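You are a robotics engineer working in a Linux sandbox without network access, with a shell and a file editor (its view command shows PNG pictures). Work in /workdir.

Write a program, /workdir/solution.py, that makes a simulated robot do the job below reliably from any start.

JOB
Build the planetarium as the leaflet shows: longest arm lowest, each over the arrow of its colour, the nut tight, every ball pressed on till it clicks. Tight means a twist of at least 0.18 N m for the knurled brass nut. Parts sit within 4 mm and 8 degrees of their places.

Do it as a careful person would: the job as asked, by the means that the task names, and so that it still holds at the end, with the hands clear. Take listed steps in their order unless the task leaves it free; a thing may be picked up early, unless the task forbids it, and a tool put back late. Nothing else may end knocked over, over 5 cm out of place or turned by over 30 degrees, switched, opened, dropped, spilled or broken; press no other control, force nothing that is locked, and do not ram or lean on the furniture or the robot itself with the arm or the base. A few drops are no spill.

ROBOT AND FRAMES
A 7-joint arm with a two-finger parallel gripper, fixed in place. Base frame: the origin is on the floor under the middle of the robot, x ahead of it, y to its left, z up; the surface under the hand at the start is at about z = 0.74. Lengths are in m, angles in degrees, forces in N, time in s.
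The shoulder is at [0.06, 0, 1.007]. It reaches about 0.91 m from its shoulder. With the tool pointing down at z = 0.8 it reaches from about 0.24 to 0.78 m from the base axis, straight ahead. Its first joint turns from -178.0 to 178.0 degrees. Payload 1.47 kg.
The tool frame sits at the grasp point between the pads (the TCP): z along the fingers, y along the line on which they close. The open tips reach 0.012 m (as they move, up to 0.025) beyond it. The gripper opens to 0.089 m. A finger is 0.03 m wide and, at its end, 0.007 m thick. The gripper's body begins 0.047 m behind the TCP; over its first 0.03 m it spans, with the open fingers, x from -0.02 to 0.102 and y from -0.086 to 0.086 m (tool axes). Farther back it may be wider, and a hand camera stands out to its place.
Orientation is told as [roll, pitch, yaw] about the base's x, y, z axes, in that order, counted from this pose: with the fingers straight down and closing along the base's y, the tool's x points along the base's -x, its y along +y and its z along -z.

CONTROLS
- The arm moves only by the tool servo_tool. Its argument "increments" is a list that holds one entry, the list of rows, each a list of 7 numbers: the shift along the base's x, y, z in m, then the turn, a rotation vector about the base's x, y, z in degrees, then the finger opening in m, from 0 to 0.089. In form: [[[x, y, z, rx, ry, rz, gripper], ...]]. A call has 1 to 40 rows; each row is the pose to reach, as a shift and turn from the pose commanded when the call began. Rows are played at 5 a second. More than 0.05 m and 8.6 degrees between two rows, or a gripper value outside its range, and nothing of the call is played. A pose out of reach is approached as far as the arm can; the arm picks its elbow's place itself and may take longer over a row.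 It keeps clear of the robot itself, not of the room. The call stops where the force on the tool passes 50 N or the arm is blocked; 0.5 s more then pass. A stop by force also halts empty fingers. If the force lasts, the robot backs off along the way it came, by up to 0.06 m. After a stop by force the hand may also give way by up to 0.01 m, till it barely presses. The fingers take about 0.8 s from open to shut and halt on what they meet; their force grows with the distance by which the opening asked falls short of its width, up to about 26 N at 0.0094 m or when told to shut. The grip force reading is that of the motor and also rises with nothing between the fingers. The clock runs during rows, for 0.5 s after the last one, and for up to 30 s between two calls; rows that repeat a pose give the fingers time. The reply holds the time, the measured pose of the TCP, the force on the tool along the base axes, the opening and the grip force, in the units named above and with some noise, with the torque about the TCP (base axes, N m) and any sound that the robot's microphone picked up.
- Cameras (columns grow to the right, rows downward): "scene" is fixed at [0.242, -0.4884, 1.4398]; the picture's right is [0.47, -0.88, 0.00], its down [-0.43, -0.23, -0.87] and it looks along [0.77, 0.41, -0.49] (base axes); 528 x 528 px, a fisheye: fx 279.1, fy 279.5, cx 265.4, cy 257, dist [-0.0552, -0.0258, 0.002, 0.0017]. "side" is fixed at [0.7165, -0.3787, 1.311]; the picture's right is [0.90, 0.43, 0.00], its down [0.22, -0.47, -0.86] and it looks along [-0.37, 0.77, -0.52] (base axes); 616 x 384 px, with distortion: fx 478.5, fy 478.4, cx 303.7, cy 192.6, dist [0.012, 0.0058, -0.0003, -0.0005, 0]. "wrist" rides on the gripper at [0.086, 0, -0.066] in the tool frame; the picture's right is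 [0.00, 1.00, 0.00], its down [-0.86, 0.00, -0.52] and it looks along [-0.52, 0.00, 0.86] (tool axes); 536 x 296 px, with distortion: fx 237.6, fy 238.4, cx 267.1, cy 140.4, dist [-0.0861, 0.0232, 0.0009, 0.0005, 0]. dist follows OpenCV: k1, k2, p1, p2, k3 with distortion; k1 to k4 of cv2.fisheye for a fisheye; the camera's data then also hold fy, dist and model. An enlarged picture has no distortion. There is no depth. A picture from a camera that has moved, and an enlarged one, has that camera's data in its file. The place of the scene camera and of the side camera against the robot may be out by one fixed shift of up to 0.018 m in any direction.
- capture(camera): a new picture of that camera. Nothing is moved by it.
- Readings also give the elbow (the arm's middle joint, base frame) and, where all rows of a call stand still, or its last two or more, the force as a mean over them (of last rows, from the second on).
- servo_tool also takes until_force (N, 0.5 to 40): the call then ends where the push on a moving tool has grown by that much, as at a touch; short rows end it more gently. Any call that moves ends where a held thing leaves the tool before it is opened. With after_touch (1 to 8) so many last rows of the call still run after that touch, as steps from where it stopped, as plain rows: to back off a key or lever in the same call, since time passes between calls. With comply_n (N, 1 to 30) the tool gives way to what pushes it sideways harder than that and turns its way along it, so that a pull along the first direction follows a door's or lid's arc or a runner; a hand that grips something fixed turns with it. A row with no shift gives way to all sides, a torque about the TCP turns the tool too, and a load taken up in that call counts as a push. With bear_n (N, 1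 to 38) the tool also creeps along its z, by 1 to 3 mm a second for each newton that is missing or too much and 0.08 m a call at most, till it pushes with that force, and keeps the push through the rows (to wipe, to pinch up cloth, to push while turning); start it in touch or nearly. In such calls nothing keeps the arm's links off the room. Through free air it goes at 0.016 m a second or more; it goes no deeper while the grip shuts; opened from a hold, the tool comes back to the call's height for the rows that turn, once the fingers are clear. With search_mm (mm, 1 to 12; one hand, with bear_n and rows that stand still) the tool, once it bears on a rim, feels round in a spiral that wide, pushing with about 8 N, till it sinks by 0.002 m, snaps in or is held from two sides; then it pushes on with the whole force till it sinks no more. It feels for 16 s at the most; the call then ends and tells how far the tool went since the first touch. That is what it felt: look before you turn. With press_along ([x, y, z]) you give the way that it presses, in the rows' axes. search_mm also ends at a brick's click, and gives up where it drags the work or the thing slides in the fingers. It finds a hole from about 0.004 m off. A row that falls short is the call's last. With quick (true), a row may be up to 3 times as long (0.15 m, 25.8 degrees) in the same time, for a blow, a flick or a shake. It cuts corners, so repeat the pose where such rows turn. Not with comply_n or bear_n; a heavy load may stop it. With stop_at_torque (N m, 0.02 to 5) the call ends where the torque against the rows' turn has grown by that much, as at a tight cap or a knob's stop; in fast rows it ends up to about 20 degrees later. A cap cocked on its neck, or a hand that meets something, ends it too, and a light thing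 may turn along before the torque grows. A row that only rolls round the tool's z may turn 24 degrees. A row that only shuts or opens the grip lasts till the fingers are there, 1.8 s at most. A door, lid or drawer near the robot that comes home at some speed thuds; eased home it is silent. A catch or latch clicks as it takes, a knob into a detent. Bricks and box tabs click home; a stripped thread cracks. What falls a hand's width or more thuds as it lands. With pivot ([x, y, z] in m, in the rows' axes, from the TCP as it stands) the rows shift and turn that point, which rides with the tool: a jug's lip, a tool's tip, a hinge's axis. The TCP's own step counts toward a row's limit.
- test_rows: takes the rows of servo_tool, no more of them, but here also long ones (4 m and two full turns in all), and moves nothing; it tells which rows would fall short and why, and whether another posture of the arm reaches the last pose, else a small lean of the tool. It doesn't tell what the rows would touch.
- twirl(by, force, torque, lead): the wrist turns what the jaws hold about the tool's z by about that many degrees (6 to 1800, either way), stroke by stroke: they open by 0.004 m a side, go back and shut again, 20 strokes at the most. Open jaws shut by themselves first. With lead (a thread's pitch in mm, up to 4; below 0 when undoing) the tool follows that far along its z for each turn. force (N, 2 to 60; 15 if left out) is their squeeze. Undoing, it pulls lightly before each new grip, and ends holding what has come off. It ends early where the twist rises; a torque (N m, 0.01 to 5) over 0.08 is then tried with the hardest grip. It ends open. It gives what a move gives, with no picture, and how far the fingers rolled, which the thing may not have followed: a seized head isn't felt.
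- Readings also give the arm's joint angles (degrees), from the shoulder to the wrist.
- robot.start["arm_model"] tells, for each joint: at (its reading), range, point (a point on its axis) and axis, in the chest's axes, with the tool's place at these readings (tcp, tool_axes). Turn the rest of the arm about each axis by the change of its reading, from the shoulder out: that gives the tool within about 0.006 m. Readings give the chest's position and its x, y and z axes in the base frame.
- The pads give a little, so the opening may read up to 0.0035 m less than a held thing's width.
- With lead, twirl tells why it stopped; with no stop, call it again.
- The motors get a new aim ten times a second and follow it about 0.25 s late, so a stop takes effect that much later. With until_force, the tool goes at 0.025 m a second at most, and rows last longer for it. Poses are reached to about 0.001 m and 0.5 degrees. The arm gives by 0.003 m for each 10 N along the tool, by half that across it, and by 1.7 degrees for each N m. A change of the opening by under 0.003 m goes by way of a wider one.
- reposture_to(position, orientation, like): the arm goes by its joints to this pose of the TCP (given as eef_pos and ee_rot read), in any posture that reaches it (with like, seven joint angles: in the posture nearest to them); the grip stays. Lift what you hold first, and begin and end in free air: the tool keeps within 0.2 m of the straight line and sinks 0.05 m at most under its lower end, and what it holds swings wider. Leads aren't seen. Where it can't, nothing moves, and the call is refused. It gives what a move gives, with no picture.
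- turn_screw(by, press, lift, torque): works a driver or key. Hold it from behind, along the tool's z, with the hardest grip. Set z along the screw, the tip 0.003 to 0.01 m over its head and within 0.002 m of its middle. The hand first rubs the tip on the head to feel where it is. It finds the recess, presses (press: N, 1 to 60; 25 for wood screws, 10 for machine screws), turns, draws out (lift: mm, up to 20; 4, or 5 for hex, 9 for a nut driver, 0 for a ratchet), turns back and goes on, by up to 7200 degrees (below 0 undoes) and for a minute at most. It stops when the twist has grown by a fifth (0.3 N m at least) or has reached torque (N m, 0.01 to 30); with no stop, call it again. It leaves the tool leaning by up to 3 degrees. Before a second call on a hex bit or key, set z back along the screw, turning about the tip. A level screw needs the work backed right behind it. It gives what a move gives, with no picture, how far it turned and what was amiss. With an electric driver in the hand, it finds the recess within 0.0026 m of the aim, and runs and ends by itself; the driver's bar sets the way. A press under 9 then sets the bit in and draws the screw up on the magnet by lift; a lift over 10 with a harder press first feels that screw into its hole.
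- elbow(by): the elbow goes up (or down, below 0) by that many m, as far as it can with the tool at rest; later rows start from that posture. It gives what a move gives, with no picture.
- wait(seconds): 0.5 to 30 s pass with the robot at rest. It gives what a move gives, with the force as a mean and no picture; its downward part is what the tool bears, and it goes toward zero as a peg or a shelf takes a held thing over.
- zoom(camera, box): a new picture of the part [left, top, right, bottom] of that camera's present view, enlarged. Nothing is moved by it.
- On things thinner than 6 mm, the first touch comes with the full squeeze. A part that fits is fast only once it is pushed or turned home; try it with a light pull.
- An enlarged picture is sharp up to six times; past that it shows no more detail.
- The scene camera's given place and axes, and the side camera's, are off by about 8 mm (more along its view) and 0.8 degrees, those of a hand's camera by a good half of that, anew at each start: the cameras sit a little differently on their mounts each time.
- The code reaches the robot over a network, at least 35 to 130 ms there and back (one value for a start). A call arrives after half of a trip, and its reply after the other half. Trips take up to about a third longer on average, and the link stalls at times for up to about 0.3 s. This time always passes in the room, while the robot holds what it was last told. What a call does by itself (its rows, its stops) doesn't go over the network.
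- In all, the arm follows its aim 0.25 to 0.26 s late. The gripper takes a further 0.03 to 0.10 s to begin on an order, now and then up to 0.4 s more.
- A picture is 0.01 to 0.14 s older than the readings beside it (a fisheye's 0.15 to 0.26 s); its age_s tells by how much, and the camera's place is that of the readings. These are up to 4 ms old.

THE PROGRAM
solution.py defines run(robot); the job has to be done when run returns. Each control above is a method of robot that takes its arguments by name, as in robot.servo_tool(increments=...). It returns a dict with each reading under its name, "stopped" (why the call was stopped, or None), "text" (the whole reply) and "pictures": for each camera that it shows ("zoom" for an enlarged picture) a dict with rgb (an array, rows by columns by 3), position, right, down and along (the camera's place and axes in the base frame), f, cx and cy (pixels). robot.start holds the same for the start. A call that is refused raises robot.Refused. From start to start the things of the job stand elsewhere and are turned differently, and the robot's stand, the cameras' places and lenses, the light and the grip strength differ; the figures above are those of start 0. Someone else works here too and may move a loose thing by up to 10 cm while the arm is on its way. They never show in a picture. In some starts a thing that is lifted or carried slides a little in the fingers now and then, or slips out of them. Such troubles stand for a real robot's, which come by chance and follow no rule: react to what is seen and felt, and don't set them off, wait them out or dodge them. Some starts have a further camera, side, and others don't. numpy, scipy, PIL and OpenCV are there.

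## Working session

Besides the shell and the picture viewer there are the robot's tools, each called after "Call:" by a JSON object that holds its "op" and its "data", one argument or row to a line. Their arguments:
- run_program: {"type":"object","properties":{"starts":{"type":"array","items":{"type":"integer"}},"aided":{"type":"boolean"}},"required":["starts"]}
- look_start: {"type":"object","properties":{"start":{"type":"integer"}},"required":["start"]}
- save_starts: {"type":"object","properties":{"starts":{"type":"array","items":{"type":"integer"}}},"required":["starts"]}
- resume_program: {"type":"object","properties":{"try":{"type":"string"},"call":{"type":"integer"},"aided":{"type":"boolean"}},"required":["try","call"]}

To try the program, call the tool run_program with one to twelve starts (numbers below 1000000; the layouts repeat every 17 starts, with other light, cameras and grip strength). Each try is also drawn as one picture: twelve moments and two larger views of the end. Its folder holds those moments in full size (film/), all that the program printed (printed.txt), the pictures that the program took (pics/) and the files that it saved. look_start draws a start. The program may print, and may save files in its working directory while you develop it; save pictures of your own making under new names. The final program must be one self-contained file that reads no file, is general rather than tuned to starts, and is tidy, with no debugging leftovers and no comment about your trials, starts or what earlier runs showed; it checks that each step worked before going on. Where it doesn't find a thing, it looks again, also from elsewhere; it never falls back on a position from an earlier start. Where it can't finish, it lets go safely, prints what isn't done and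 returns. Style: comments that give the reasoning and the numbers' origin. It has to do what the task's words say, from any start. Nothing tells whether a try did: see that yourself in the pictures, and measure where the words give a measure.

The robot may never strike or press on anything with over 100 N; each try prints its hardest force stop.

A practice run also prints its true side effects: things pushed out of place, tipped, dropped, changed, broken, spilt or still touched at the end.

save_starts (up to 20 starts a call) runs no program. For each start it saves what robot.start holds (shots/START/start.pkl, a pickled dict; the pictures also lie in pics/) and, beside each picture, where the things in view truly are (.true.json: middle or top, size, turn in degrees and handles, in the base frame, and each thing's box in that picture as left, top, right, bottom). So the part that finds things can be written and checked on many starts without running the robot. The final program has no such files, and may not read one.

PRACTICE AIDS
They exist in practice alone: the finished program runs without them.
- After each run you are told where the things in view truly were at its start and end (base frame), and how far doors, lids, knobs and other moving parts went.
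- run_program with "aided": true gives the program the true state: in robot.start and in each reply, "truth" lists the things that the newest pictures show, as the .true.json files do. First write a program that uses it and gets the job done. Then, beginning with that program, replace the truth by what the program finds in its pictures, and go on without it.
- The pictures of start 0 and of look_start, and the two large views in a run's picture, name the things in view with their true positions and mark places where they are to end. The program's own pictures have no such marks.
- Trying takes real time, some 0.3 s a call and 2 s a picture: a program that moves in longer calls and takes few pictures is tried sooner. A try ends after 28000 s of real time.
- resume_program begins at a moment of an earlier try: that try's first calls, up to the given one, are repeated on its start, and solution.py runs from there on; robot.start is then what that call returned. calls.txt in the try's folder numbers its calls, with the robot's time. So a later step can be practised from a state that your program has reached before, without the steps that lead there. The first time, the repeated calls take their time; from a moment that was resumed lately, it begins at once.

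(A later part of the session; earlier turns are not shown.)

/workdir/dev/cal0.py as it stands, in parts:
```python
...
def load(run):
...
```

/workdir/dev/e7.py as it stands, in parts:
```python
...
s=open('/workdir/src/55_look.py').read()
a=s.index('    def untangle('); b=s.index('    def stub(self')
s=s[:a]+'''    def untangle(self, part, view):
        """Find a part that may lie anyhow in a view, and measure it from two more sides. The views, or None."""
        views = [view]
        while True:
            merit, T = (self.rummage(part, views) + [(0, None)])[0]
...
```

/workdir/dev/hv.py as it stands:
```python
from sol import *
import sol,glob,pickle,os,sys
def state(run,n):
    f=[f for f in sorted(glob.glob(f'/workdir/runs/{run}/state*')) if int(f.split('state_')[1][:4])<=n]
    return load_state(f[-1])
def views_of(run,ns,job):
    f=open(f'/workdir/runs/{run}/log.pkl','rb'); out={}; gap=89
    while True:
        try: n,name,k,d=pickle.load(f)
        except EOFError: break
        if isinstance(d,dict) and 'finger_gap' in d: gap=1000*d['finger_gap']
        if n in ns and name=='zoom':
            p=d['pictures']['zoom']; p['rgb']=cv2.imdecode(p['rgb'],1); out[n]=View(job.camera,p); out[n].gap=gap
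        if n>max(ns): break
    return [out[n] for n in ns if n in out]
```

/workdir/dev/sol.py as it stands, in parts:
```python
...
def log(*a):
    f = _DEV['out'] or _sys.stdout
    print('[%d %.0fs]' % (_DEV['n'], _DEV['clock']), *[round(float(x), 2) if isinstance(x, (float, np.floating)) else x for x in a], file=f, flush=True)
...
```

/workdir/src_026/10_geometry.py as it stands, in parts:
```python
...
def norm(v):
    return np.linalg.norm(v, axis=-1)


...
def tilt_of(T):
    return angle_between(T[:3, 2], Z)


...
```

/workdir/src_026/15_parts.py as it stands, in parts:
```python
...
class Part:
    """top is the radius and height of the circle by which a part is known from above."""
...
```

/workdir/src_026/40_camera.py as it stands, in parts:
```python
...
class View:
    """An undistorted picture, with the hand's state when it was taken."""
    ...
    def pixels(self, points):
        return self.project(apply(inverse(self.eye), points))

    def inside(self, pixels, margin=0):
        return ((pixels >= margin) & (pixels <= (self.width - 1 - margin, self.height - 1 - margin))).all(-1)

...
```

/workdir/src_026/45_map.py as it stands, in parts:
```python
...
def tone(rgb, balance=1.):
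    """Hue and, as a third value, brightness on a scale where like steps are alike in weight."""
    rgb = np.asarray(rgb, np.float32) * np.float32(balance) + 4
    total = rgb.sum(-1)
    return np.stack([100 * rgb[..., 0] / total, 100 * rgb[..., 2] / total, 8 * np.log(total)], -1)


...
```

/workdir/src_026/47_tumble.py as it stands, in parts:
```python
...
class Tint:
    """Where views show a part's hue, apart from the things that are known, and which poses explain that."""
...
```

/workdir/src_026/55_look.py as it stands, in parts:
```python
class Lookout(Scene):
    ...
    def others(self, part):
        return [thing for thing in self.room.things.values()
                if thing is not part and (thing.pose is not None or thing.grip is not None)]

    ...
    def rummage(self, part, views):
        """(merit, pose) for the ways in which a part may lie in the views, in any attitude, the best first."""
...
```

View /workdir/v/a.png

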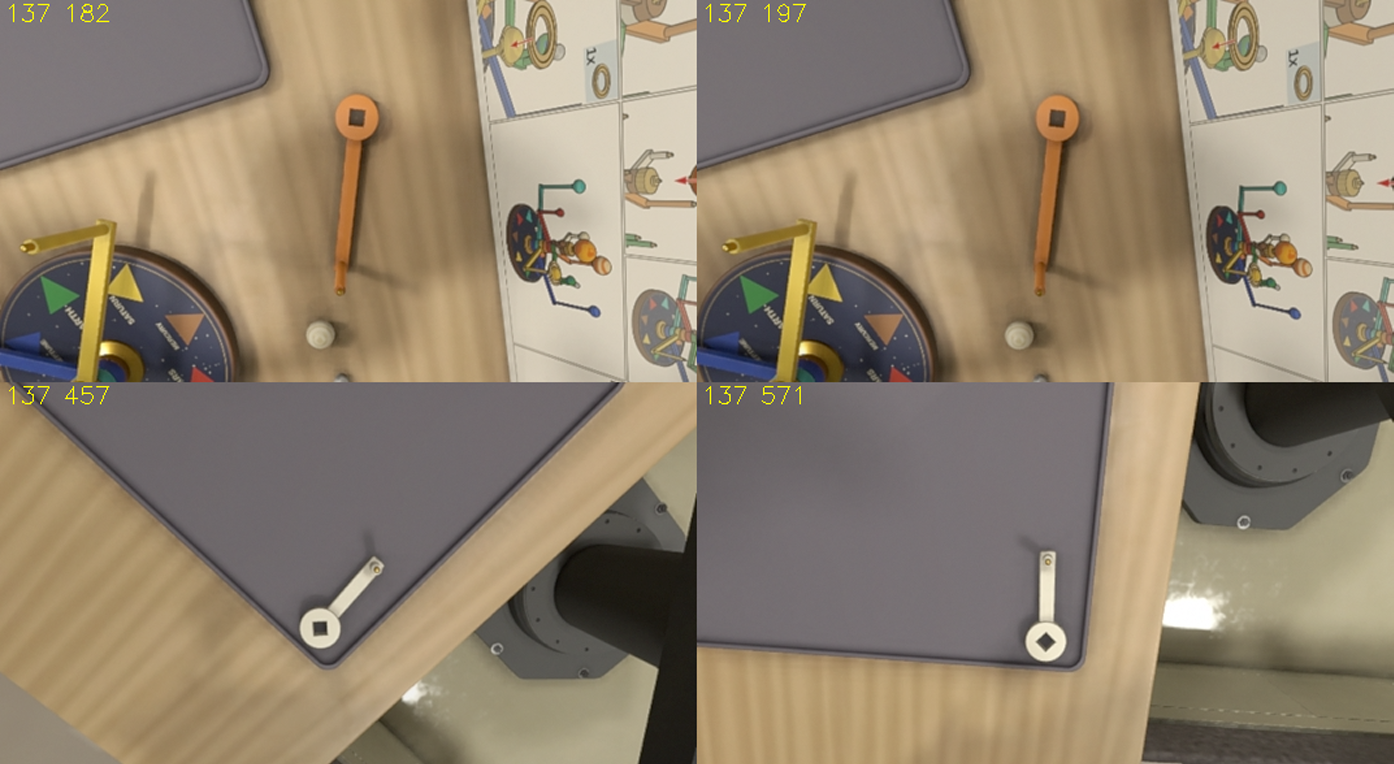

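```bash
cd /workdir/dev; cat ../src/45_map.py; cat > t9.py <<'EOF'
from hv import *
ims=[]
for n,name in ((182,'orange'),(457,'white')):
    j=state('026_start137',n); a=j.arms[name]
    v=views_of('026_start137',[n],j)[0]
    t=Tint(a,[v],[o for o in j.others(a) if o.merit>.4],j.room)
    tones=tone(cv2.blur(v.rgb,(2,2)),v.source.balance)
    row=[v.rgb[...,::-1]]+[cv2.cvtColor(np.uint8(np.clip(128+200*i,0,255)),cv2.COLOR_GRAY2BGR) for i in t.images[v]]
    ims.append(np.hstack(row))
    for p in ([(275,105),(268,160),(320,150),(150,150),(120,20),(340,30)] if name=='orange' else [(235,190),(268,165),(270,80),(100,200),(450,270)]):
        print(name,p,tones[p[1],p[0]],v.rgb[p[1],p[0]])
cv2.imwrite('/workdir/v/a.png',np.vstack(ims))
EOF
python3 t9.py
```

```text
# ------------------------------------------------------------------ maps of the table

def tone(rgb, balance=1.):
    """Hue and, as a third value, brightness on a scale where like steps are alike in weight."""
    rgb = np.asarray(rgb, np.float32) * np.float32(balance) + 4
    total = rgb.sum(-1)
    return np.stack([100 * rgb[..., 0] / total, 100 * rgb[..., 2] / total, 8 * np.log(total)], -1)


def shares(hue):
    return np.array([hue[0], 100 - hue[0] - hue[1], hue[1]])


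def likeness(tones, hue, spread=1.):
    """0 to 1 for how well tones match a hue or a range of hues. Sheen pales a colour,
    so more is allowed that way."""
    ends = np.float32(hue).reshape(-1, 2)
    span, away = ends[-1] - ends[0], ends.mean(0) - np.float32(PAPER) + 1e-3
    off, along = tones[..., :2] - ends[0], unit(away)
    if span.any():
        off -= np.clip(off @ span / (span @ span), 0, 1)[..., None] * span
    paler = off @ along / float(1.7 + 0.17 * norm(away))
    aside = off @ (along[::-1] * np.float32((1, -1))) / float(1.5 + 0.05 * norm(away))
    return np.exp(-(paler ** 2 + aside ** 2) / (2 * spread ** 2))


def distinct(a, b):
    """0 to 1 for how clearly two tones differ."""
    square = ((a - b) ** 2).sum(-1)
    return square / (square + 9)


def grid(radius, scale):
    span = np.arange(-int(radius / scale), int(radius / scale) + 1) * scale
    return np.stack(np.meshgrid(span, span), -1).astype(np.float32)


def slid(image, step):
    """The image that holds, at each pixel, the value found one step (columns, rows) away."""
    return cv2.warpAffine(image, np.column_stack([np.eye(2), step]), image.shape[1::-1],
                          flags=cv2.INTER_LINEAR | cv2.WARP_INVERSE_MAP)


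def peaks(score, spacing, count):
    """(column, row) of the highest local maxima."""
    rows, columns = np.nonzero((score > 0) & (score >= cv2.dilate(score, np.ones((spacing, spacing), np.uint8))))
    best = np.argsort(-score[rows, columns])[:count]
    return np.column_stack([columns[best], rows[best]])


class Map:
    """Views merged into one picture from above, true to scale at the height where
    hubs and small balls lie."""

    def __init__(self, views, height, low, high, hiding=(), scale=1.5):
        self.views, self.contrasts = views, None
        self.corner, self.scale, self.height = np.array(low[:2], float), scale, height
        shape = tuple(int(n) for n in (np.subtract(high, low)[1::-1] / scale))
        total, weights = np.zeros(shape + (3,), np.float32), np.zeros(shape, np.float32)
        for view in views:
            # Each view counts most in its middle, and not at all where the table is hidden.
            clear = np.pad(view.depths(hiding) > 1e3, 1).astype(np.uint8)
            weight = (cv2.distanceTransform(clear, cv2.DIST_L2, 3)[1:-1, 1:-1] / 100) ** 3
            shrink = scale * view.f / (view.eye[2, 3] - height)
            rgb = cv2.GaussianBlur(view.rgb, (0, 0), shrink / 2.5) if shrink > 1.5 else view.rgb
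            weight = view.plan(weight, self.corner, shape, scale, height)
            total += weight[..., None] * view.plan(rgb, self.corner, shape, scale, height)
            weights += weight
        self.known = weights > 1e-4
        total /= np.maximum(weights, 1e-4)[..., None]
        self.tones = tone(cv2.GaussianBlur(total, (0, 0), 0.7), views[0].source.balance)
        # The wood's hue shifts with its sheen, so it is taken from the map itself.
        self.wood = np.median(np.vstack([self.tones[(likeness(self.tones, WOOD, 1.5) > 0.3) & self.known, :2], WOOD]), 0)

    def pixels(self, points):
        return (np.asarray(points)[..., :2] - self.corner) / self.scale

    def places(self, pixels, z=0.):
        xy = self.corner + self.scale * np.asarray(pixels, float)
        return np.concatenate([xy, np.full(xy.shape[:-1] + (1,), z)], -1)

    def witnesses(self, place):
        """The views that show a place on the map, the most squarely first."""
        point = np.array([*place[:2], self.height])
        margin = {view: np.minimum(view.pixels(point), (view.width, view.height) - view.pixels(point)).min()
                  for view in self.views}
        return sorted((view for view in self.views if margin[view] > 12), key=margin.get, reverse=True)

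    def patches(self, mask, closing, opening, least):
        """Outlines of the large regions of a mask, in mm; closing and opening in mm, least in mm^2."""
        mask = (mask & self.known).astype(np.uint8)
        for how, size in ((cv2.MORPH_OPEN, 4), (cv2.MORPH_CLOSE, closing), (cv2.MORPH_OPEN, opening)):
            mask = cv2.morphologyEx(mask, how, (norm(grid(size / 2, self.scale)) <= size / 2).astype(np.uint8))
        outlines = [self.places(c[:, 0])[:, :2].astype(np.float32)
                    for c in cv2.findContours(mask, cv2.RETR_EXTERNAL, cv2.CHAIN_APPROX_SIMPLE)[0]]
        return sorted((c for c in outlines if cv2.contourArea(c) > least), key=cv2.contourArea, reverse=True)

    def rectangle(self, inside, outside, half, open_side=False):
        """The pose of the rectangle that best has the one mask in it and the other round it
        (but for its +y side, if that is open), and the mean agreement, up to 1."""
        coarse = 6.
        inside, outside = (cv2.resize((mask & self.known).astype(np.float32), None, None, self.scale / coarse,
                                      self.scale / coarse, cv2.INTER_AREA) for mask in (inside, outside))
        offsets = grid(norm(half) + 30, coarse)
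        best = (0, None)
        for yaw in range(0, 360 if open_side else 180, 3):
            local = offsets @ rot(yaw * Z)[:2, :2].astype(np.float32)
            depth = (half - np.abs(local)).min(-1)
            within = ((depth > 0) & (depth < 50)).astype(np.float32)
            band = ((depth <= 0) & (depth > -20) & ~(open_side & (local[..., 1] > half[1]))).astype(np.float32)
            score = (cv2.filter2D(inside - outside / 2, -1, within / within.sum(), borderType=cv2.BORDER_CONSTANT)
                     + cv2.filter2D(outside - inside / 2, -1, band / band.sum(), borderType=cv2.BORDER_CONSTANT)) / 2
            _, value, _, spot = cv2.minMaxLoc(score)
            if value > best[0]:
                best = value, pose(rot(yaw * Z), self.places((np.add(spot, 0.5) * coarse / self.scale) - 0.5))
        return best[::-1]

    def region(self, polygon):
        mask = np.zeros(self.known.shape, np.uint8)
        return cv2.fillPoly(mask, [self.pixels(polygon).round().astype(np.int32)], 1) > 0

    def edges(self):
        """For six directions, how clearly the tone changes over 4 mm that way."""
        if self.contrasts is None:
            steps = 2.2 / self.scale * heading(np.arange(0, 180, 30))[:, :2]
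            self.contrasts = [distinct(slid(self.tones, step), slid(self.tones, -step)) for step in steps]
        return self.contrasts

    def footprint(self, spheres, margin):
        mask = np.zeros(self.known.shape, np.uint8)
        for (column, row), radius in zip(self.pixels(spheres).round().astype(int), spheres[:, 3]):
            cv2.circle(mask, (int(column), int(row)), int((radius + margin) / self.scale), 1, -1)
        return mask > 0

    def discs(self, part, ground, allowed, count):
        """The likeliest places of a round thing of the part's hue and size, with their scores.
        ground masks what such a thing may stand on, allowed where its middle may be."""
        radius = part.top[0]
        if isinstance(part, Ball):      # seen aslant and from nearer, a ball covers more of the map
            radius *= 1.03 + radius / 400
        hole = part.hole + 1 if part.hole else 0
        distance = norm(grid(radius, self.scale))
        kernel = ((distance >= hole) & (distance <= 0.85 * radius)).astype(np.float32)
        match = cv2.filter2D(likeness(self.tones, part.hue, 1.1), -1, kernel / kernel.sum())
        steps = (radius / self.scale * heading(np.arange(0, 360, 30))[:, :2]).round()
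        rim = sum(slid(self.edges()[k % 6], step) for k, step in enumerate(steps)) / 12
        score = rim * np.sqrt(np.maximum(match, 0)) * allowed
        found = []
        for column, row in peaks(score, int(radius / self.scale) | 1, 6 * count):
            place = self.places((column, row))
            inner = sample(self.tones, self.pixels(place + circle((hole + 1.4 * radius) / 2.2, n=16)))
            round_about = self.pixels(place + circle(radius + 6, n=16))
            stands_out = distinct(inner[:, None], sample(self.tones, round_about)).mean()
            standing = sample(ground.astype(np.float32), round_about).mean()
            found.append((score[row, column] * match[row, column] ** 0.5 * stands_out * min(1, 0.1 + 1.4 * standing), place))
        found.sort(key=lambda entry: -entry[0])
        return [entry for entry in found[:count] if entry[0] > max(0.04, 0.3 * found[0][0])]

    def beam(self, arm, hub):
        """The direction in which a beam of the arm's hue and length leaves a hub, and how clear it is."""
        yaws = np.arange(0, 360, 1.5)
        middle = hub + np.arange(18, arm.length, 3.)[:, None, None] * heading(yaws)
        on, left, right = (sample(self.tones, self.pixels(middle + d * heading(yaws + 90))) for d in (0, 9, -9))
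        score = (likeness(on, arm.hue, 1.6) ** 0.5 * np.minimum(distinct(on, left), distinct(on, right))).mean(0)
        score = ndimage.gaussian_filter1d(score, 1, mode="wrap")
        return yaws[score.argmax()], score.max()

orange (275, 105) [54.94 14.39 47.08] [179 106  51]
orange (268, 160) [57.37 11.94 46.24] [169  97  37]
orange (320, 150) [44.82 21.74 46.46] [135 108  73]
orange (150, 150) [42.4  24.17 50.21] [204 173 131]
orange (120, 20) [36.91 30.81 45.99] [103  98  99]
orange (340, 30) [45.11 21.42 45.93] [128 101  67]
white (235, 190) [38.29 27.76 51.33] [215 206 178]
white (268, 165) [38.3  27.71 51.47] [218 209 181]
white (270, 80) [36.93 30.99 45.04] [91 86 88]
white (100, 200) [43.97 22.04 47.94] [161 134  91]
white (450, 270) [39.57 25.89 48.53] [156 147 116]
```

View /workdir/v/a.png

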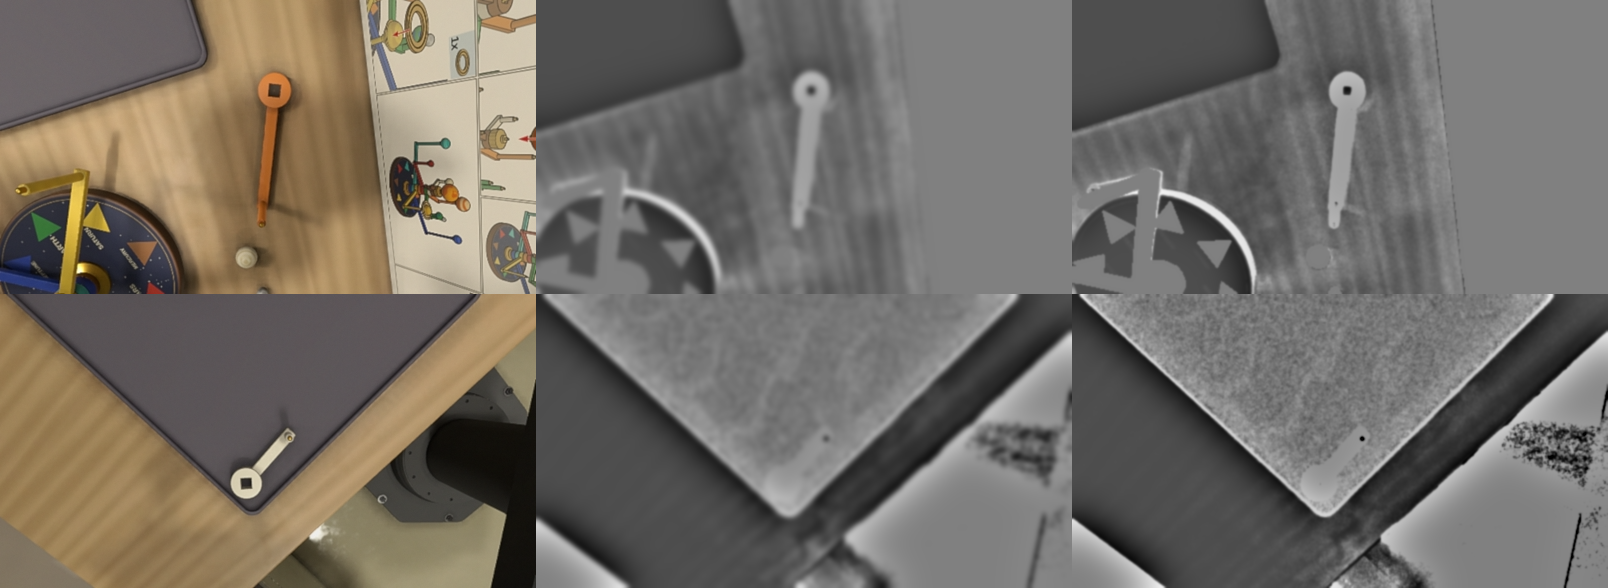

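```bash
cd /workdir; ls dev; ls runs | wc -l; grep -H "untangle .* 3 " runs/*/out.txt | cut -c1-120; sed -n 1,140p src/40_camera.py
```

```text
__pycache__
balls.py
cal0.py
det.py
e1.py
e2.py
e3.py
e4.py
e5.py
e6.py
e7.py
ed.py
fake.py
fen.py
harness.py
hv.py
lg.sh
m.py
maps.py
meas.py
mont.py
pics.py
plan0.py
plan1.py
raw.py
show.py
sol.py
t.py
t1.py
t2.py
t3.py
t4.py
t5.py
t6.py
t7.py
t8.py
t9.py
t_b.py
t_c.py
t_h.py
t_m.py
t_r.py
t_s.py
t_s2.py
t_up.py
t_y.py
tail.py
thr.py
truth.py
x0.py
zs.py
102
runs/023_start100/out.txt:[274 496s] untangle yellow arm 3 0.54
runs/023_start100/out.txt:[301 549s] untangle yellow arm 3 1.07
runs/023_start100/out.txt:[328 605s] untangle yellow arm 3 1.19
runs/023_start101/out.txt:[247 378s] untangle green arm 3 0.9
runs/023_start101/out.txt:[570 1020s] untangle moon 3 0.41
runs/023_start102/out.txt:[388 629s] untangle nut 3 0.82
runs/023_start104/out.txt:[208 343s] untangle orange arm 3 0.94
runs/023_start104/out.txt:[233 404s] untangle orange arm 3 0.85
runs/023_start104/out.txt:[627 1179s] untangle moon 3 0.15
runs/023_start104/out.txt:[714 1359s] untangle moon 3 0.38
runs/023_start104/out.txt:[904 1783s] untangle moon 3 1.26
runs/023_start106/out.txt:[164 273s] untangle yellow arm 3 1.13
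runs/023_start106/out.txt:[192 347s] untangle yellow arm 3 1.43
runs/023_start107/out.txt:[241 424s] untangle green arm 3 0.5
runs/023_start107/out.txt:[262 478s] untangle green arm 3 0.67
runs/023_start107/out.txt:[275 512s] untangle green arm 3 0.78
runs/023_start107/out.txt:[773 1481s] untangle yellow planet 3 0.88
runs/023_start109/out.txt:[481 992s] untangle moon 3 0.12
runs/023_start109/out.txt:[503 1022s] untangle moon 3 0.59
runs/023_start109/out.txt:[513 1038s] untangle moon 3 0.41
runs/023_start109/out.txt:[523 1058s] untangle moon 3 0.27
runs/023_start109/out.txt:[533 1077s] untangle moon 3 0.34
runs/023_start109/out.txt:[543 1093s] untangle moon 3 0.36
runs/023_start111/out.txt:[314 558s] untangle white arm 3 1.19
runs/023_start111/out.txt:[735 1520s] untangle moon 3 0.45
runs/024_start103/out.txt:[361 612s] untangle nut 3 1.5
runs/024_start113/out.txt:[301 495s] untangle white arm 3 0.27
runs/024_start113/out.txt:[357 574s] untangle white arm 3 0.27
runs/024_start113/out.txt:[462 716s] untangle white arm 3 0.84
runs/024_start115/out.txt:[336 679s] untangle green arm 3 0.36
runs/024_start115/out.txt:[500 846s] untangle green arm 3 0.35
runs/024_start117/out.txt:[213 392s] untangle teal arm 3 1.16
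runs/024_start118/out.txt:[228 378s] untangle green arm 3 1.03
runs/025_start121/out.txt:[219 361s] untangle green arm 3 1.03
runs/025_start124/out.txt:[264 446s] untangle white arm 3 1.23
runs/025_start124/out.txt:[520 1046s] untangle moon 3 0.48
runs/025_start125/out.txt:[233 373s] untangle green arm 3 0.71
runs/025_start125/out.txt:[517 983s] untangle moon 3 0.37
runs/025_start129/out.txt:[456 836s] untangle nut 3 1.05
runs/026_start131/out.txt:[326 511s] untangle brown arm 3 1.44
runs/026_start132/out.txt:[262 491s] untangle green arm 3 0.68
runs/026_start134/out.txt:[280 512s] untangle yellow arm 3 1.14
runs/026_start134/out.txt:[308 573s] untangle yellow arm 3 1.25
runs/026_start134/out.txt:[331 629s] untangle yellow arm 3 1.32
runs/026_start134/out.txt:[360 692s] untangle yellow arm 3 1.27
runs/026_start135/out.txt:[500 952s] untangle moon 3 0.28
runs/026_start137/out.txt:[355 517s] untangle orange arm 3 0.74
runs/026_start137/out.txt:[626 915s] untangle white arm 3 0.5

# ------------------------------------------------------------------ the hand camera

class View:
    """An undistorted picture, with the hand's state when it was taken."""

    def __init__(self, camera, picture):
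        self.source = camera
        self.rgb = np.ascontiguousarray(picture["rgb"])
        self.height, self.width = self.rgb.shape[:2]
        self.f, self.centre = picture["f"], np.array([picture["cx"], picture["cy"]])
        axes = rot(rotvec(np.array([picture[k] for k in ("right", "down", "along")]).T))
        self.told = pose(axes, 1000 * np.array(picture["position"])) @ inverse(MOUNT)
        self.gap = camera.hand.gap

    @property
    def tool(self):
        bias = self.source.bias
        return pose(rot(-bias[3:]) @ self.told[:3, :3], self.told[:3, 3] - bias[:3])

    @property
    def eye(self):
        return self.tool @ self.source.mount

    def project(self, points):
        """Pixels of points given in the camera's frame."""
        return self.centre + self.f * points[..., :2] / np.maximum(points[..., 2:], 5)

    def pixels(self, points):
        return self.project(apply(inverse(self.eye), points))

    def inside(self, pixels, margin=0):
        return ((pixels >= margin) & (pixels <= (self.width - 1 - margin, self.height - 1 - margin))).all(-1)

    def on_plane(self, pixels, height):
        eye = self.eye
        rays = np.concatenate([(pixels - self.centre) / self.f, np.ones_like(pixels[..., :1])], -1) @ eye[:3, :3].T
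        return eye[:3, 3] + rays * ((height - eye[2, 3]) / np.minimum(rays[..., 2], -0.05))[..., None]

    def depths(self, things=(), grow=1.5):
        """For each pixel, how near the fingers or any of the things come in front of the camera."""
        seen = inverse(self.eye)
        bodies = [apply(inverse(self.source.mount), corners(*box)) for box in hand_boxes(self.gap)[:6]]
        for thing in things:
            C = seen @ thing.pose if thing.grip is None else inverse(self.source.mount) @ thing.grip
            bodies += [apply(C, solid) for solid in thing.cover(inverse(C)[:3, 3])]
        depth = np.full((self.height, self.width), 1e4, np.float32)
        for body in sorted(bodies, key=lambda b: -b[:, 2].min()):
            near, pixels = body[:, 2].min(), self.project(body)
            if body[:, 2].max() > 10 and (pixels.max(0) > 0).all() and (pixels.min(0) < (self.width, self.height)).all():
                hull = cv2.convexHull(pixels.round().astype(np.int32))
                cv2.fillConvexPoly(depth, hull, float(near))
                width = 2 * grow * self.f / max(body[:, 2].mean(), 60)
                cv2.polylines(depth, [hull], True, float(near), max(1, int(width)))
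        return depth

    def outline(self, part, C):
        """Points on the edges that the part shows when its pose in the camera's frame is C,
        and the outward normal of each in the picture."""
        union = np.zeros((self.height, self.width), np.uint8)
        loops = []
        for solid in part.solids(inverse(C)[:3, 3]):
            if apply(C, solid)[:, 2].min() < 10:
                continue
            pixels = self.project(apply(C, solid))
            hull = cv2.convexHull(pixels.astype(np.float32), returnPoints=False)[:, 0]
            cv2.fillConvexPoly(union, (16 * pixels[hull]).round().astype(np.int32), 1, shift=4)
            loops.append((solid[hull], True))
        points, normals = [np.empty((0, 3))], [np.empty((0, 2))]
        for loop, silhouette in loops + [(mark, False) for mark in part.marks]:
            pixels = self.project(apply(C, loop))
            sides = np.roll(pixels, -1, 0) - pixels
            along = np.concatenate([[0], np.cumsum(norm(sides))])
            at = np.arange(1, min(along[-1], 2e4), 3.)
            side = np.searchsorted(along, at) - 1
            share = ((at - along[side]) / norm(sides[side]))[:, None]
            p = loop[side] * (1 - share) + np.roll(loop, -1, 0)[side] * share
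            n = unit(sides[side])[:, ::-1] * (1, -1)
            uv = self.project(apply(C, p))
            n *= np.sign(((uv - pixels.mean(0)) * n).sum(1))[:, None]
            keep = self.inside(uv, 5)
            if silhouette:
                keep &= sample(union, uv + 2.5 * n, cv2.INTER_NEAREST) == 0
            elif len(loop) < 8:         # corners blur
                keep &= np.minimum(at - along[side], along[side + 1] - at) > 3
            points.append(p[keep])
            normals.append(n[keep])
        return np.vstack(points), np.vstack(normals)

    def nearest_edge(self, pixels, normals, reach):
        """How far along each normal the best edge lies, and its contrast. A change of hue
        counts more than one of brightness, which shadows make too."""
        steps = np.arange(-reach - 2, reach + 2.1, 0.5)
        grid = pixels[:, None] + steps[:, None] * normals[:, None]
        across = normals[:, None, ::-1] * (1, -1)
        image = self.rgb.astype(np.float32)
        profile = sum(sample(image, grid + k * across) for k in (-1, 0, 1)) / 3
        change, level = profile[:, 5:] - profile[:, :-5], (profile[:, 5:] + profile[:, :-5]) / 2
        shade = (change * unit(level + 8)).sum(-1)
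        contrast = np.sqrt(6 * (change ** 2).sum(-1) - 5 * shade ** 2 + 1e-9) / np.sqrt(norm(level) + 30)
        middles = (steps[5:] + steps[:-5]) / 2
        best = (contrast * (1 - 0.3 * (middles / reach) ** 2))[:, 1:-1].argmax(1) + 1
        a, b, c = (contrast[np.arange(len(best)), best + k] for k in (-1, 0, 1))
        offset = middles[best] + 0.25 * np.clip((a - c) / np.minimum(a - 2 * b + c, -1e-6), -2, 2)
        return offset, b * ((b >= a * 0.97) & (b >= c * 0.97))

    def gradients(self, blur):
        """The squares xx, xy and yy of the picture's relative change per pixel, hue counting most."""
        image = cv2.GaussianBlur(np.log(self.rgb + np.float32(8)), (0, 0), blur)
        gy, gx = np.gradient(2.5 * image - 1.5 * image.mean(-1, keepdims=True), axis=(0, 1))
        return np.stack([(gx * gx).mean(-1), (gx * gy).mean(-1), (gy * gy).mean(-1)], -1)

    def plan(self, image, corner, shape, scale, height):
        """The picture, or an image of its size, redrawn as a map of a level plane
        (columns along x, rows along y, scale mm a pixel)."""
        seen = inverse(self.eye)
        K = np.array([[self.f, 0, self.centre[0]], [0, self.f, self.centre[1]], [0, 0, 1]])
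        H = K @ np.column_stack([scale * seen[:3, :2], apply(seen, (*corner[:2], height))])
        return cv2.warpPerspective(image, H, shape[::-1], flags=cv2.INTER_LINEAR | cv2.WARP_INVERSE_MAP)


def sample(image, pixels, how=cv2.INTER_LINEAR):
    """The image's values at any array of pixel positions."""
    flat = np.asarray(pixels, np.float32).reshape(-1, 2)
    grid = np.resize(flat, (len(flat) // 1000 + 1, 1000, 2)) if len(flat) else np.zeros((1, 1, 2), np.float32)
    values = cv2.remap(image, grid, None, how, borderMode=cv2.BORDER_REPLICATE)
    return values.reshape(-1, *image.shape[2:])[:len(flat)].reshape(pixels.shape[:-1] + image.shape[2:])


def edge_strength(gradients, pixels, normals, faint):
    """0 to 1 for how clearly an edge with that normal runs through each pixel."""
    (nx, ny), (xx, xy, yy) = np.moveaxis(normals, -1, 0), np.moveaxis(sample(gradients, pixels), -1, 0)
    across = xx * nx * nx + 2 * xy * nx * ny + yy * ny * ny
    return across / (across + 5 * (xx + yy - across) + faint ** 2)


def snap(part, T, view, reach):
    """The pose, shifted on the level by up to reach mm (an arm's end swings by half that),
    at which the part's outline lies best on the edges in a view."""
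    points, normals = view.outline(part, inverse(view.eye) @ T)
```

```bash
cd /workdir; sed -n 140,300p src/40_camera.py; cat dev/harness.py 2>/dev/null | head -120
```

```text
    points, normals = view.outline(part, inverse(view.eye) @ T)
    if len(points) < 8:
        return T
    thin = len(points) // 120 + 1
    gradients = view.gradients(max(0.8, 0.7 * view.f / norm(T[:3, 3] - view.eye[:3, 3])))
    shifts = np.pad(grid(reach, 1.).reshape(-1, 2), ((0, 0), (0, 1)))
    best = (-1, T)
    for turn in np.degrees(np.linspace(-1, 1, 7) * reach / 2 / part.length) if isinstance(part, Arm) else [0]:
        turned = pose(rot(turn * Z) @ T[:3, :3], T[:3, 3])
        pixels = view.pixels(apply(turned, points[::thin]) + shifts[:, None])
        score = edge_strength(gradients, pixels, normals[::thin], 0.03).mean(1) - 0.05 * norm(shifts) / reach
        if score.max() > best[0]:
            best = score.max(), shifted(turned, shifts[score.argmax()])
    return best[1]


def match_edges(part, views, placed, sigma, slack, others=()):
    """Fit a part's edges to pictures. placed(x, view) gives the part's pose in the camera's
    frame for the unknowns x, which are expected within sigma; slack is how many mm the
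    edges may be out at first. Returns x and the share of the edges that was found."""
    sigma = np.asarray(sigma, float)
    x = np.zeros(len(sigma))
    depths = [view.depths(others) for view in views]
    share = 0.
    for narrowing in (1, 0.7, 0.45, 0.3, 0.15, 0, 0):
        slopes, misses, weights, scales = [], [], [], []
        for view, depth in zip(views, depths):
            C = placed(x, view)
            points, normals = view.outline(part, C)
            seen = apply(C, points)
            clear = sample(depth, view.project(seen), cv2.INTER_NEAREST) > seen[:, 2] + 3
            if clear.sum() < 8:
                continue
            points, normals, pixels = points[clear], normals[clear], view.project(seen[clear])
            zoom = view.f / seen[clear, 2].mean()
            reach = max(2.5, part.roughness * zoom, narrowing * slack * zoom)
            offset, contrast = view.nearest_edge(pixels, normals, round(2 * reach) / 2)
            slopes.append(np.column_stack([((view.project(apply(placed(x + 0.01 * e, view), points)) - pixels)
                                            * normals).sum(1) / 0.01 for e in np.eye(len(x))]))
            misses.append(offset)
            weights.append(np.clip(contrast / 1.5 - 0.3, 0, 1))
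            scales.append(np.full(len(offset), reach / 4))
        if not slopes:
            return x, 0.
        J, miss, weight, scale = map(np.concatenate, (slopes, misses, weights, scales))
        step = np.zeros(len(x))
        for k in (3, 2, 1.4, 1, 1):
            # Neighbouring points err together: about ten count as one independent reading.
            w = 0.1 * weight / (scale ** 2 + ((miss - J @ step) / k) ** 2)
            step = np.linalg.solve(J.T @ (w[:, None] * J) + np.diag(sigma ** -2), J.T @ (w * miss) - x / sigma ** 2)
        x = x + step
        share = np.mean((weight > 0.3) & (np.abs(miss - J @ step) < 2 * scale))
    return x, share


def nudged(T, x, axes=np.eye(3)):
    """The pose shifted by x[:3] and turned about its origin by x[3:], both in the given axes."""
    return pose(rot(axes @ x[3:6]) @ T[:3, :3], T[:3, 3] + axes @ x[:3])


def fit(part, T, views, sigma, slack, others=(), axes=np.eye(3)):
    """Refine the pose of a part that stands still while the views are taken."""
    seen = {view: inverse(view.eye) for view in views}
    x, share = match_edges(part, views, lambda x, view: seen[view] @ nudged(T, x, axes), sigma, slack, others)
    return nudged(T, x, axes), share


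def fit_in_hand(part, grip, view, sigma, slack, axes):
    """Refine the pose of the held part in the tool frame."""
    seen = inverse(view.source.mount)
    x, share = match_edges(part, [view], lambda x, view: seen @ nudged(grip, x, axes), sigma, slack)
    return nudged(grip, x, axes), share


def directions(spacing, about=Z, within=180):
    """Evenly spread directions, about spacing degrees apart, in a cone."""
    share = (1 - np.cos(np.radians(within))) / 2
    k = np.arange(int(41253 * share / spacing ** 2)) + 0.5
    z = 1 - 2 * share * k / len(k)
    return (heading(137.508 * k) * np.sqrt(1 - z ** 2)[:, None] + z[:, None] * Z) @ swing(Z, about).T


def stub_evidence(ball, view, centre, ways, others=()):
    """For each way in which a ball's stub might point (in the camera's frame, like the centre):
    the mm of its outline that show as edges in the view, less those that should and don't."""
    zoom = view.f / centre[2]
    gradients = view.gradients(max(0.8, 0.3 * zoom))
    depths, eye = view.depths(others), unit(-centre)
    evidence = []
    for way in np.array_split(ways[:, None], len(ways) // 1500 + 1):
        aside = unit(np.cross(way, eye + 1e-6))
        nearer, facing = np.cross(aside, way), way @ eye
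        pieces = []     # points from the centre, their stretch of outline, whether the stub itself shows them
        for radius, out, side in ball.rims:
            n = int(3 * radius + 8)
            cos, sin = heading(np.arange(n) * 360 / n).T[:2, :, None]
            # Of a face that is turned away, the near half of the rim shows, and nothing of the hole.
            shown = (side * facing > 0.3 * (radius < 3)) | ((sin.T > 0) & (radius > 3))
            pieces.append((out * way + radius * (cos * aside + sin * nearer),
                           (cos * nearer - sin * aside) * 2 * np.pi * radius / n, shown))
        for side in (5, -5):
            points = (ball.depth - np.arange(0.5, 4)[:, None]) * way + side * aside
            pieces.append((points, way + 0 * points, np.ones(points.shape[:2], bool)))
        points, stretch, shown = (np.concatenate(part, 1) for part in zip(*pieces))
        # The ball hides what is behind it, and its own limb proves nothing.
        sight = unit(centre + points)
        off_limb = norm(np.cross(centre, sight)) - ball.radius
        shown &= (off_limb > 0.7) | ((off_limb < -0.7) & ((points * sight).sum(-1) < 0))
        pixels = view.project(centre + points)
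        shown &= view.inside(pixels, 2) & (sample(depths, pixels, cv2.INTER_NEAREST) > centre[2] + points[..., 2])
        tangent = (view.project(centre + points + stretch) - pixels) / zoom
        strength = edge_strength(gradients, pixels, unit(tangent)[..., ::-1] * (1, -1), 0.17 / zoom)
        evidence.append((shown * norm(tangent) * (strength - 0.4)).sum(1))
    return np.concatenate(evidence)


class Camera:
    def __init__(self, hand):
        self.hand = hand
        self.lens = {k: v for k, v in hand.robot.start["pictures"]["wrist"].items() if k != "rgb"}
        self.size = np.array(hand.robot.start["pictures"]["wrist"]["rgb"].shape[1::-1])
        self.mount, self.balance = MOUNT, np.ones(3)
        self.biases, self.bias = [], np.zeros(6)

    def take(self, box=None):
        box = (0, 0, *self.size) if box is None else box
        reply = self.hand.robot.zoom(camera="wrist", box=[int(b) for b in box])
        view = View(self, reply["pictures"]["zoom"])
        # A picture's stated place is finer and fresher than the last move's reading,
        # but lies off it by a constant, which is averaged out here.
        T = self.hand.pose
        self.biases.append([*(view.told - T)[:3, 3], *rotvec(view.told[:3, :3] @ T[:3, :3].T)])
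        self.bias = np.median(self.biases, 0)
        return view

    def raw_pixels(self, points, tool):
        """Where points lie in the camera's own, distorted picture."""
        seen = apply(inverse(tool @ self.mount), points)
        flat = np.clip(seen[..., :2] / np.maximum(seen[..., 2:], 5), -1.5, 1.5)
        r2, lens = (flat ** 2).sum(-1, keepdims=True), self.lens
        flat *= 1 + lens["dist"][0] * r2 + lens["dist"][1] * r2 ** 2
        return flat * lens["f"] + (lens["cx"], lens["cy"])

    def frame(self, points, margin):
        """An enlarged picture that holds the points, with a margin in mm round them."""
        points = np.atleast_2d(points)
        pixels = self.raw_pixels(points, self.hand.pose)
        distance = norm(points - apply(self.hand.pose, self.mount[:3, 3])).min()
        low, high = pixels.min(0), pixels.max(0)
        # Enlarging more than six times shows nothing more.
        half = self.size / 2 * np.clip(((high - low + 2 * margin * self.lens["f"] / distance) / self.size).max(), 1 / 6, 1)
        middle = np.clip((low + high) / 2, half, self.size - half)
        return self.take(np.concatenate([middle - half, middle + half]).round())

    def viewpoint(self, target, distance, yaw, lean, up=10, right=0):
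        """The tool pose that has the target so many degrees off the picture's middle."""
        R = pointing_down(yaw, lean)
        ray = self.mount[:3, :3] @ unit(np.array([np.tan(np.radians(right)), -np.tan(np.radians(up)), 1]))
        return pose(R, target - R @ (self.mount[:3, 3] + distance * ray))


# ====================== dev harness (never in the final build)
import pickle as _pk, time as _time, os as _os, traceback as _tb, sys as _sys, io as _io
np.set_printoptions(precision=2, suppress=True, linewidth=200)
_DEV = dict(n=0, out=None, clock=0, t0=_time.time())
def log(*a):
    f = _DEV['out'] or _sys.stdout
    print('[%d %.0fs]' % (_DEV['n'], _DEV['clock']), *[round(float(x), 2) if isinstance(x, (float, np.floating)) else x for x in a], file=f, flush=True)
class _P(_pk.Pickler):
    def persistent_id(self, o):
        if isinstance(o, _Proxy): return ('robot',)
        if isinstance(o, type) and globals().get(o.__name__) is o and o.__module__ == _P.__module__: return ('cls', o.__name__)
    def reducer_override(self, o):
        if isinstance(o, Part) or (type(o).__module__ == _P.__module__ and not isinstance(o, type) and not callable(o)):
            return (_mk_new(), (type(o),), o.__dict__)
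        return NotImplemented
def _mk_new():
    import copyreg
    return copyreg._reconstructor if False else object.__new__
def load_state(path, robot=None):
    class U(_pk.Unpickler):
        def persistent_load(self, p): return robot if p[0] == 'robot' else globals()[p[1]]
    job = U(open(path, 'rb')).load()
    if not hasattr(job, 'bumps'):
        job.cloths, job.bumps = Heap(1), Heap(0)
        for k in [k for k in job.room.things if k.startswith('cloth ')]: job.cloths.enter(job.room.things.pop(k).beads)
        job.room.things.update(cloths=job.cloths, bumps=job.bumps)
    job.room.chart = job.chart; job.chart.placed = None, None
    for b in getattr(job, 'parts', []):
        if isinstance(b, (Ball, Arm)): b.__dict__.update(type(b)(b.colour).__dict__); b.placed = None, None
    return job
class Cloth(Part): pass
def checkpoint(job, name):
    if _DEV.get('replay'): return
    with open('state_%04d_%s.pkl' % (_DEV['n'], name.replace(' ', '_')), 'wb') as f: _P(f).dump(job)
def keep(job, views):
    if _DEV.get('replay'): return
    job.views = views; checkpoint(job, 'views'); del job.views
class _Proxy:
    def __init__(s, robot):
        s._r = robot; s.start = robot.start; s.Refused = robot.Refused; s._f = open('log.pkl', 'wb'); s._w('start', {}, robot.start)
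    def _w(s, name, k, d):
        if isinstance(d, dict) and 'pictures' in d:
            d = dict(d, pictures={c: dict(p, rgb=cv2.imencode('.png', p['rgb'], [cv2.IMWRITE_PNG_COMPRESSION, 1])[1]) for c, p in d['pictures'].items()})
        _pk.dump((_DEV['n'], name, k, d), s._f); s._f.flush()
    def __getattr__(s, name):
        if name.startswith('_'): raise AttributeError(name)
        def call(**k):
            try: d = getattr(s._r, name)(**k)
            except s.Refused as e:
                log('REFUSED', name, e); s._w(name, k, str(e)); raise
            _DEV['n'] += 1; _DEV['clock'] = d.get('clock', _DEV['clock']); s._w(name, k, d)
            if 'eef_pos' in d:
                extra = [l for l in d['text'].split('\n') if l.split(':')[0] not in ('clock','eef_pos','ee_rot','force','mean force','ft_torque','finger_gap','grip_force','joint angles','elbow','chest position','chest axes',"joints allow a turn about the tool's z of")]
                if extra: log('  <%s>' % name, ' '.join(extra)[:330])
            return d
        return call
def read_log(path):
    f = open(path, 'rb')
    while True:
        try: n, name, k, d = _pk.load(f)
        except EOFError: return
        if isinstance(d, dict):
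            for p in d.get('pictures', {}).values(): p['rgb'] = cv2.imdecode(p['rgb'], 1)
        yield n, name, k, d
class Replay(_Proxy):
    class Refused(Exception): pass
    class End(BaseException): pass
    def __init__(s, folder, after=0):
        s._it = read_log(folder + '/log.pkl'); n, _, _, s.start = next(s._it); _DEV['replay'] = True
        while n < after: n = next(s._it)[0]
        _DEV['n'] = n; s._peek = None
    def __getattr__(s, name):
        if name.startswith('_'): raise AttributeError(name)
        def call(**k):
            while True:
                item = s._peek or next(s._it, None); s._peek = None
                if item is None: raise s.End()
                n, nm, _, d = item
                if nm == name: break
                if name == 'test_rows': s._peek = item; return dict(text='', stopped=None)
                if name != 'zoom' and nm == 'zoom': log('replay: no', name, 'here'); s._peek = item; return s._last
                log('replay: skipping', nm, 'for', name)
                if isinstance(d, dict) and 'eef_pos' in d: s._last = d
            _DEV['n'] = n
            if isinstance(d, str): raise s.Refused(d)
            if 'eef_pos' in d: s._last = d; _DEV['clock'] = d['clock']
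            return d
        return call
_plain_run = run
def run(robot):
    _DEV['out'] = open('out.txt', 'w')
    if RESUME: _DEV['n'] = int(_os.path.basename(RESUME).split('_')[1])
    p = _Proxy(robot)
    try:
        if RESUME: resume(load_state(RESUME, p))
        else: _plain_run(p)
    except Exception:
        log(_tb.format_exc()); print(_tb.format_exc()[-700:])
    log('end; real', _time.time() - _DEV['t0'])
```

```bash
cd /workdir/dev; cat > mkcases.py <<'EOF'
from hv import *
import re
cases=[]
for run in sorted(glob.glob('/workdir/runs/02[3-9]_start*')):
    name=os.path.basename(run)
    if not os.path.exists(run+'/out.txt'): continue
    L=open(run+'/out.txt').read().split('\n')
    want=[]
    for i,l in enumerate(L):
        m=re.match(r'\[(\d+) \d+s\] review',l)
        if not m: continue
        n=int(m[1]); tumbled=None
        for k in L[i+1:i+400]:
            u=re.match(r'\[(\d+) \d+s\] untangle (.*?) 1 ',k)
            if u and int(u[1])<=n+1 and tumbled is None: tumbled=u[2]
            c=re.match(r'\[(\d+) \d+s\] confirm (.*?) ([\d.]+) \[(.*?)\]',k)
            if c and float(c[3])>.7:
                if tumbled is None and int(c[1])>n+4: break
                if tumbled and c[2]!=tumbled: break
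                want.append((n,c[2],np.array(c[4].split(),float),tumbled is not None)); break
    ns={w[0] for w in want}; pics={}; gap=89
    f=open(run+'/log.pkl','rb')
    while True:
        try: n,nm,k,d=pickle.load(f)
        except EOFError: break
        if isinstance(d,dict) and 'finger_gap' in d: gap=1000*d['finger_gap']
        if n in ns and nm=='zoom': pics[n]=(d['pictures']['zoom'],gap)
    for n,p,pos,t in want:
        if n in pics and [f for f in glob.glob(run+'/state*') if int(f.split('state_')[1][:4])<=n]: cases.append((name,n,p,pos,t,*pics[n]))
pickle.dump(cases,open('/workdir/dev/cases.pkl','wb'))
print(len(cases),sum(c[4] for c in cases))
EOF
time python3 mkcases.py
cat > t_tint.py <<'EOF'
"""t_tint.py out [every] [filter] : does rummage find the part in one wide view?"""
from hv import *
import multiprocessing as mp, time
sol.log=lambda *a:None
cases=pickle.load(open('/workdir/dev/cases.pkl','rb'))
def setup(c):
    run,n,name,pos,t,p,gap=c
    j=state(run,n); part=j.room.things[name]
    p=dict(p,rgb=cv2.imdecode(p['rgb'],1)); v=View(j.camera,p); v.gap=gap
    if part.grip is not None: part.grip=None
    part.pose=None; part.ruled_out=Part.ruled_out
    return j,part,v
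def one(i):
    c=cases[i]; j,part,v=setup(c)
    if not v.inside(v.pixels(c[3]),15): return None
    t0=time.time(); r=j.rummage(part,[v])
    good=[m for m,T in r if norm(T[:3,3]-c[3])<9 and (c[4] or isinstance(part,Ball) or tilt_of(T)<15)]
    bad=[m for m,T in r if norm(T[:3,3]-c[3])>30]
    return i,c[0],c[1],c[2],c[4],max(good,default=0),max(bad,default=0),time.time()-t0
if __name__=='__main__':
    every=int(sys.argv[2]); flt=sys.argv[3] if len(sys.argv)>3 else ''
    idx=[i for i,c in enumerate(cases) if (c[4] or i%every==0) and flt in c[2]]
    with mp.Pool(2) as p: R=[r for r in p.map(one,idx,4) if r]
    pickle.dump(R,open('/tmp/'+sys.argv[1]+'.pkl','wb'))
    for name in sorted({r[3] for r in R}):
        Q=[r for r in R if r[3]==name]
        g=np.array([r[5] for r in Q]); b=np.array([r[6] for r in Q])
        print('%-14s n %3d ok %3d  good q10 %.2f med %.2f  bad q90 %.2f'%(name,len(Q),((g>.41)&(g>b)).sum(),np.quantile(g,.1),np.median(g),np.quantile(b,.9)),
              ' fails:',' '.join('%d%s(%.2f/%.2f)'%(r[0],'T'*r[4],r[5],r[6]) for r in Q if not(r[5]>.41 and r[5]>r[6]))[:200])
    print('time',np.mean([r[7] for r in R]))
EOF
export OMP_NUM_THREADS=1 OPENBLAS_NUM_THREADS=1; time python3 t_tint.py old 3
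```

```text
1074 62
blue arm       n  39 ok  35  good q10 0.66 med 1.11  bad q90 0.86  fails: 114(0.00/0.81) 534(0.00/0.52) 540(0.00/0.59) 549(0.00/0.95)
blue planet    n  17 ok  17  good q10 1.37 med 1.46  bad q90 0.00  fails: 
brown arm      n  15 ok   3  good q10 0.00 med 0.00  bad q90 0.20  fails: 60(0.00/0.17) 171(0.00/0.11) 282(0.00/0.10) 354(0.00/0.21) 375(0.00/0.24) 489(0.00/0.11) 570(0.00/0.19) 681(0.00/0.14) 842T(0.00/0.14) 867(0.00/0.10) 888(0.00/0.00) 915(0.00/0.16)
brown planet   n  12 ok   2  good q10 0.00 med 0.00  bad q90 0.50  fails: 153(0.00/0.25) 333(0.00/0.45) 624(0.00/0.38) 666(0.00/0.13) 687(0.00/0.33) 786(0.00/0.70) 804(0.00/0.13) 894(0.00/0.11) 921(0.00/0.51) 942(0.00/0.32)
green arm      n  23 ok  17  good q10 0.00 med 0.57  bad q90 0.25  fails: 87(0.00/0.00) 167T(0.00/0.85) 192(0.17/0.00) 324(0.00/0.00) 657(0.00/0.00) 1011(0.00/0.16)
green planet   n  15 ok  15  good q10 1.12 med 1.20  bad q90 0.44  fails: 
moon           n  19 ok  15  good q10 0.00 med 1.22  bad q90 0.54  fails: 21(0.00/0.40) 411(0.00/0.53) 828(0.00/0.59) 966(0.00/0.51)
nut            n  21 ok   7  good q10 0.00 med 0.00  bad q90 0.27  fails: 90(0.00/0.68) 123(0.00/0.00) 195(0.00/0.27) 207(0.00/0.00) 327(0.00/0.00) 429(0.00/0.00) 450(0.00/0.00) 597(0.00/0.00) 618(0.00/0.29) 660(0.00/0.00) 747(0.00/0.00) 819(0.00/0.00) 843(0.00/0.00) 960(0.
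orange arm     n  25 ok  13  good q10 0.00 med 0.42  bad q90 0.75  fails: 0(0.00/0.14) 84T(0.00/0.30) 417(0.00/0.08) 465(0.00/0.40) 612(0.00/0.13) 723(0.00/0.52) 765(0.00/0.14) 837(0.00/0.30) 976T(0.00/0.24) 977T(0.00/0.26) 980T(0.00/0.27) 987(0.00/0.15)
orange planet  n  15 ok   2  good q10 0.00 med 0.00  bad q90 0.30  fails: 111(0.00/0.33) 222(0.00/0.19) 315(0.00/0.16) 387(0.00/0.04) 480(0.00/0.41) 501(0.00/0.08) 585(0.00/0.26) 630(0.00/0.10) 696(0.00/0.23) 855(0.00/0.05) 879(0.00/0.12) 927(0.00/0.00) 1050(0.00/0.20)
red arm        n  16 ok  11  good q10 0.00 med 0.85  bad q90 0.57  fails: 228(0.00/0.48) 345(0.00/0.62) 372(0.00/0.50) 396(0.00/0.59) 912(0.00/0.56)
red planet     n  13 ok  13  good q10 1.32 med 1.46  bad q90 0.00  fails: 
ring           n  13 ok  10  good q10 0.00 med 2.66  bad q90 0.09  fails: 51(0.00/0.11) 651(0.00/0.09) 1029(0.00/0.09)
sun            n  21 ok  21  good q10 0.92 med 1.12  bad q90 0.00  fails: 
teal arm       n  16 ok   7  good q10 0.00 med 0.00  bad q90 0.64  fails: 27(0.00/0.42) 81(0.00/0.63) 276(0.00/0.00) 342(0.00/0.55) 393(0.00/0.52) 483(0.00/0.45) 564(0.00/0.59) 882(0.00/0.46) 930(0.00/0.54)
teal planet    n  10 ok  10  good q10 1.35 med 1.41  bad q90 0.00  fails: 
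white arm      n  17 ok   5  good q10 0.00 med 0.00  bad q90 0.33  fails: 12(0.00/0.22) 33(0.00/0.28) 231(0.00/0.28) 255T(0.00/0.21) 303(0.00/0.34) 353T(0.00/0.22) 468(0.00/0.26) 705(0.00/0.33) 726(0.00/0.16) 795(0.00/0.27) 840(0.00/0.00) 1059(0.00/0.30)
white planet   n  18 ok  12  good q10 0.00 med 0.92  bad q90 0.27  fails: 39(0.15/0.28) 66(0.00/0.26) 579(0.00/0.16) 732(0.00/0.20) 753(0.00/0.19) 873(0.00/0.23)
yellow arm     n  25 ok  24  good q10 0.46 med 1.32  bad q90 0.73  fails: 6T(0.00/0.41)
yellow planet  n  19 ok  19  good q10 0.65 med 0.92  bad q90 0.00  fails: 
time 2.488722036201456
real	0m6.222s
user	0m2.620s
sys	0m3.091s

real	7m52.295s
user	15m14.304s
sys	0m1.565s
```

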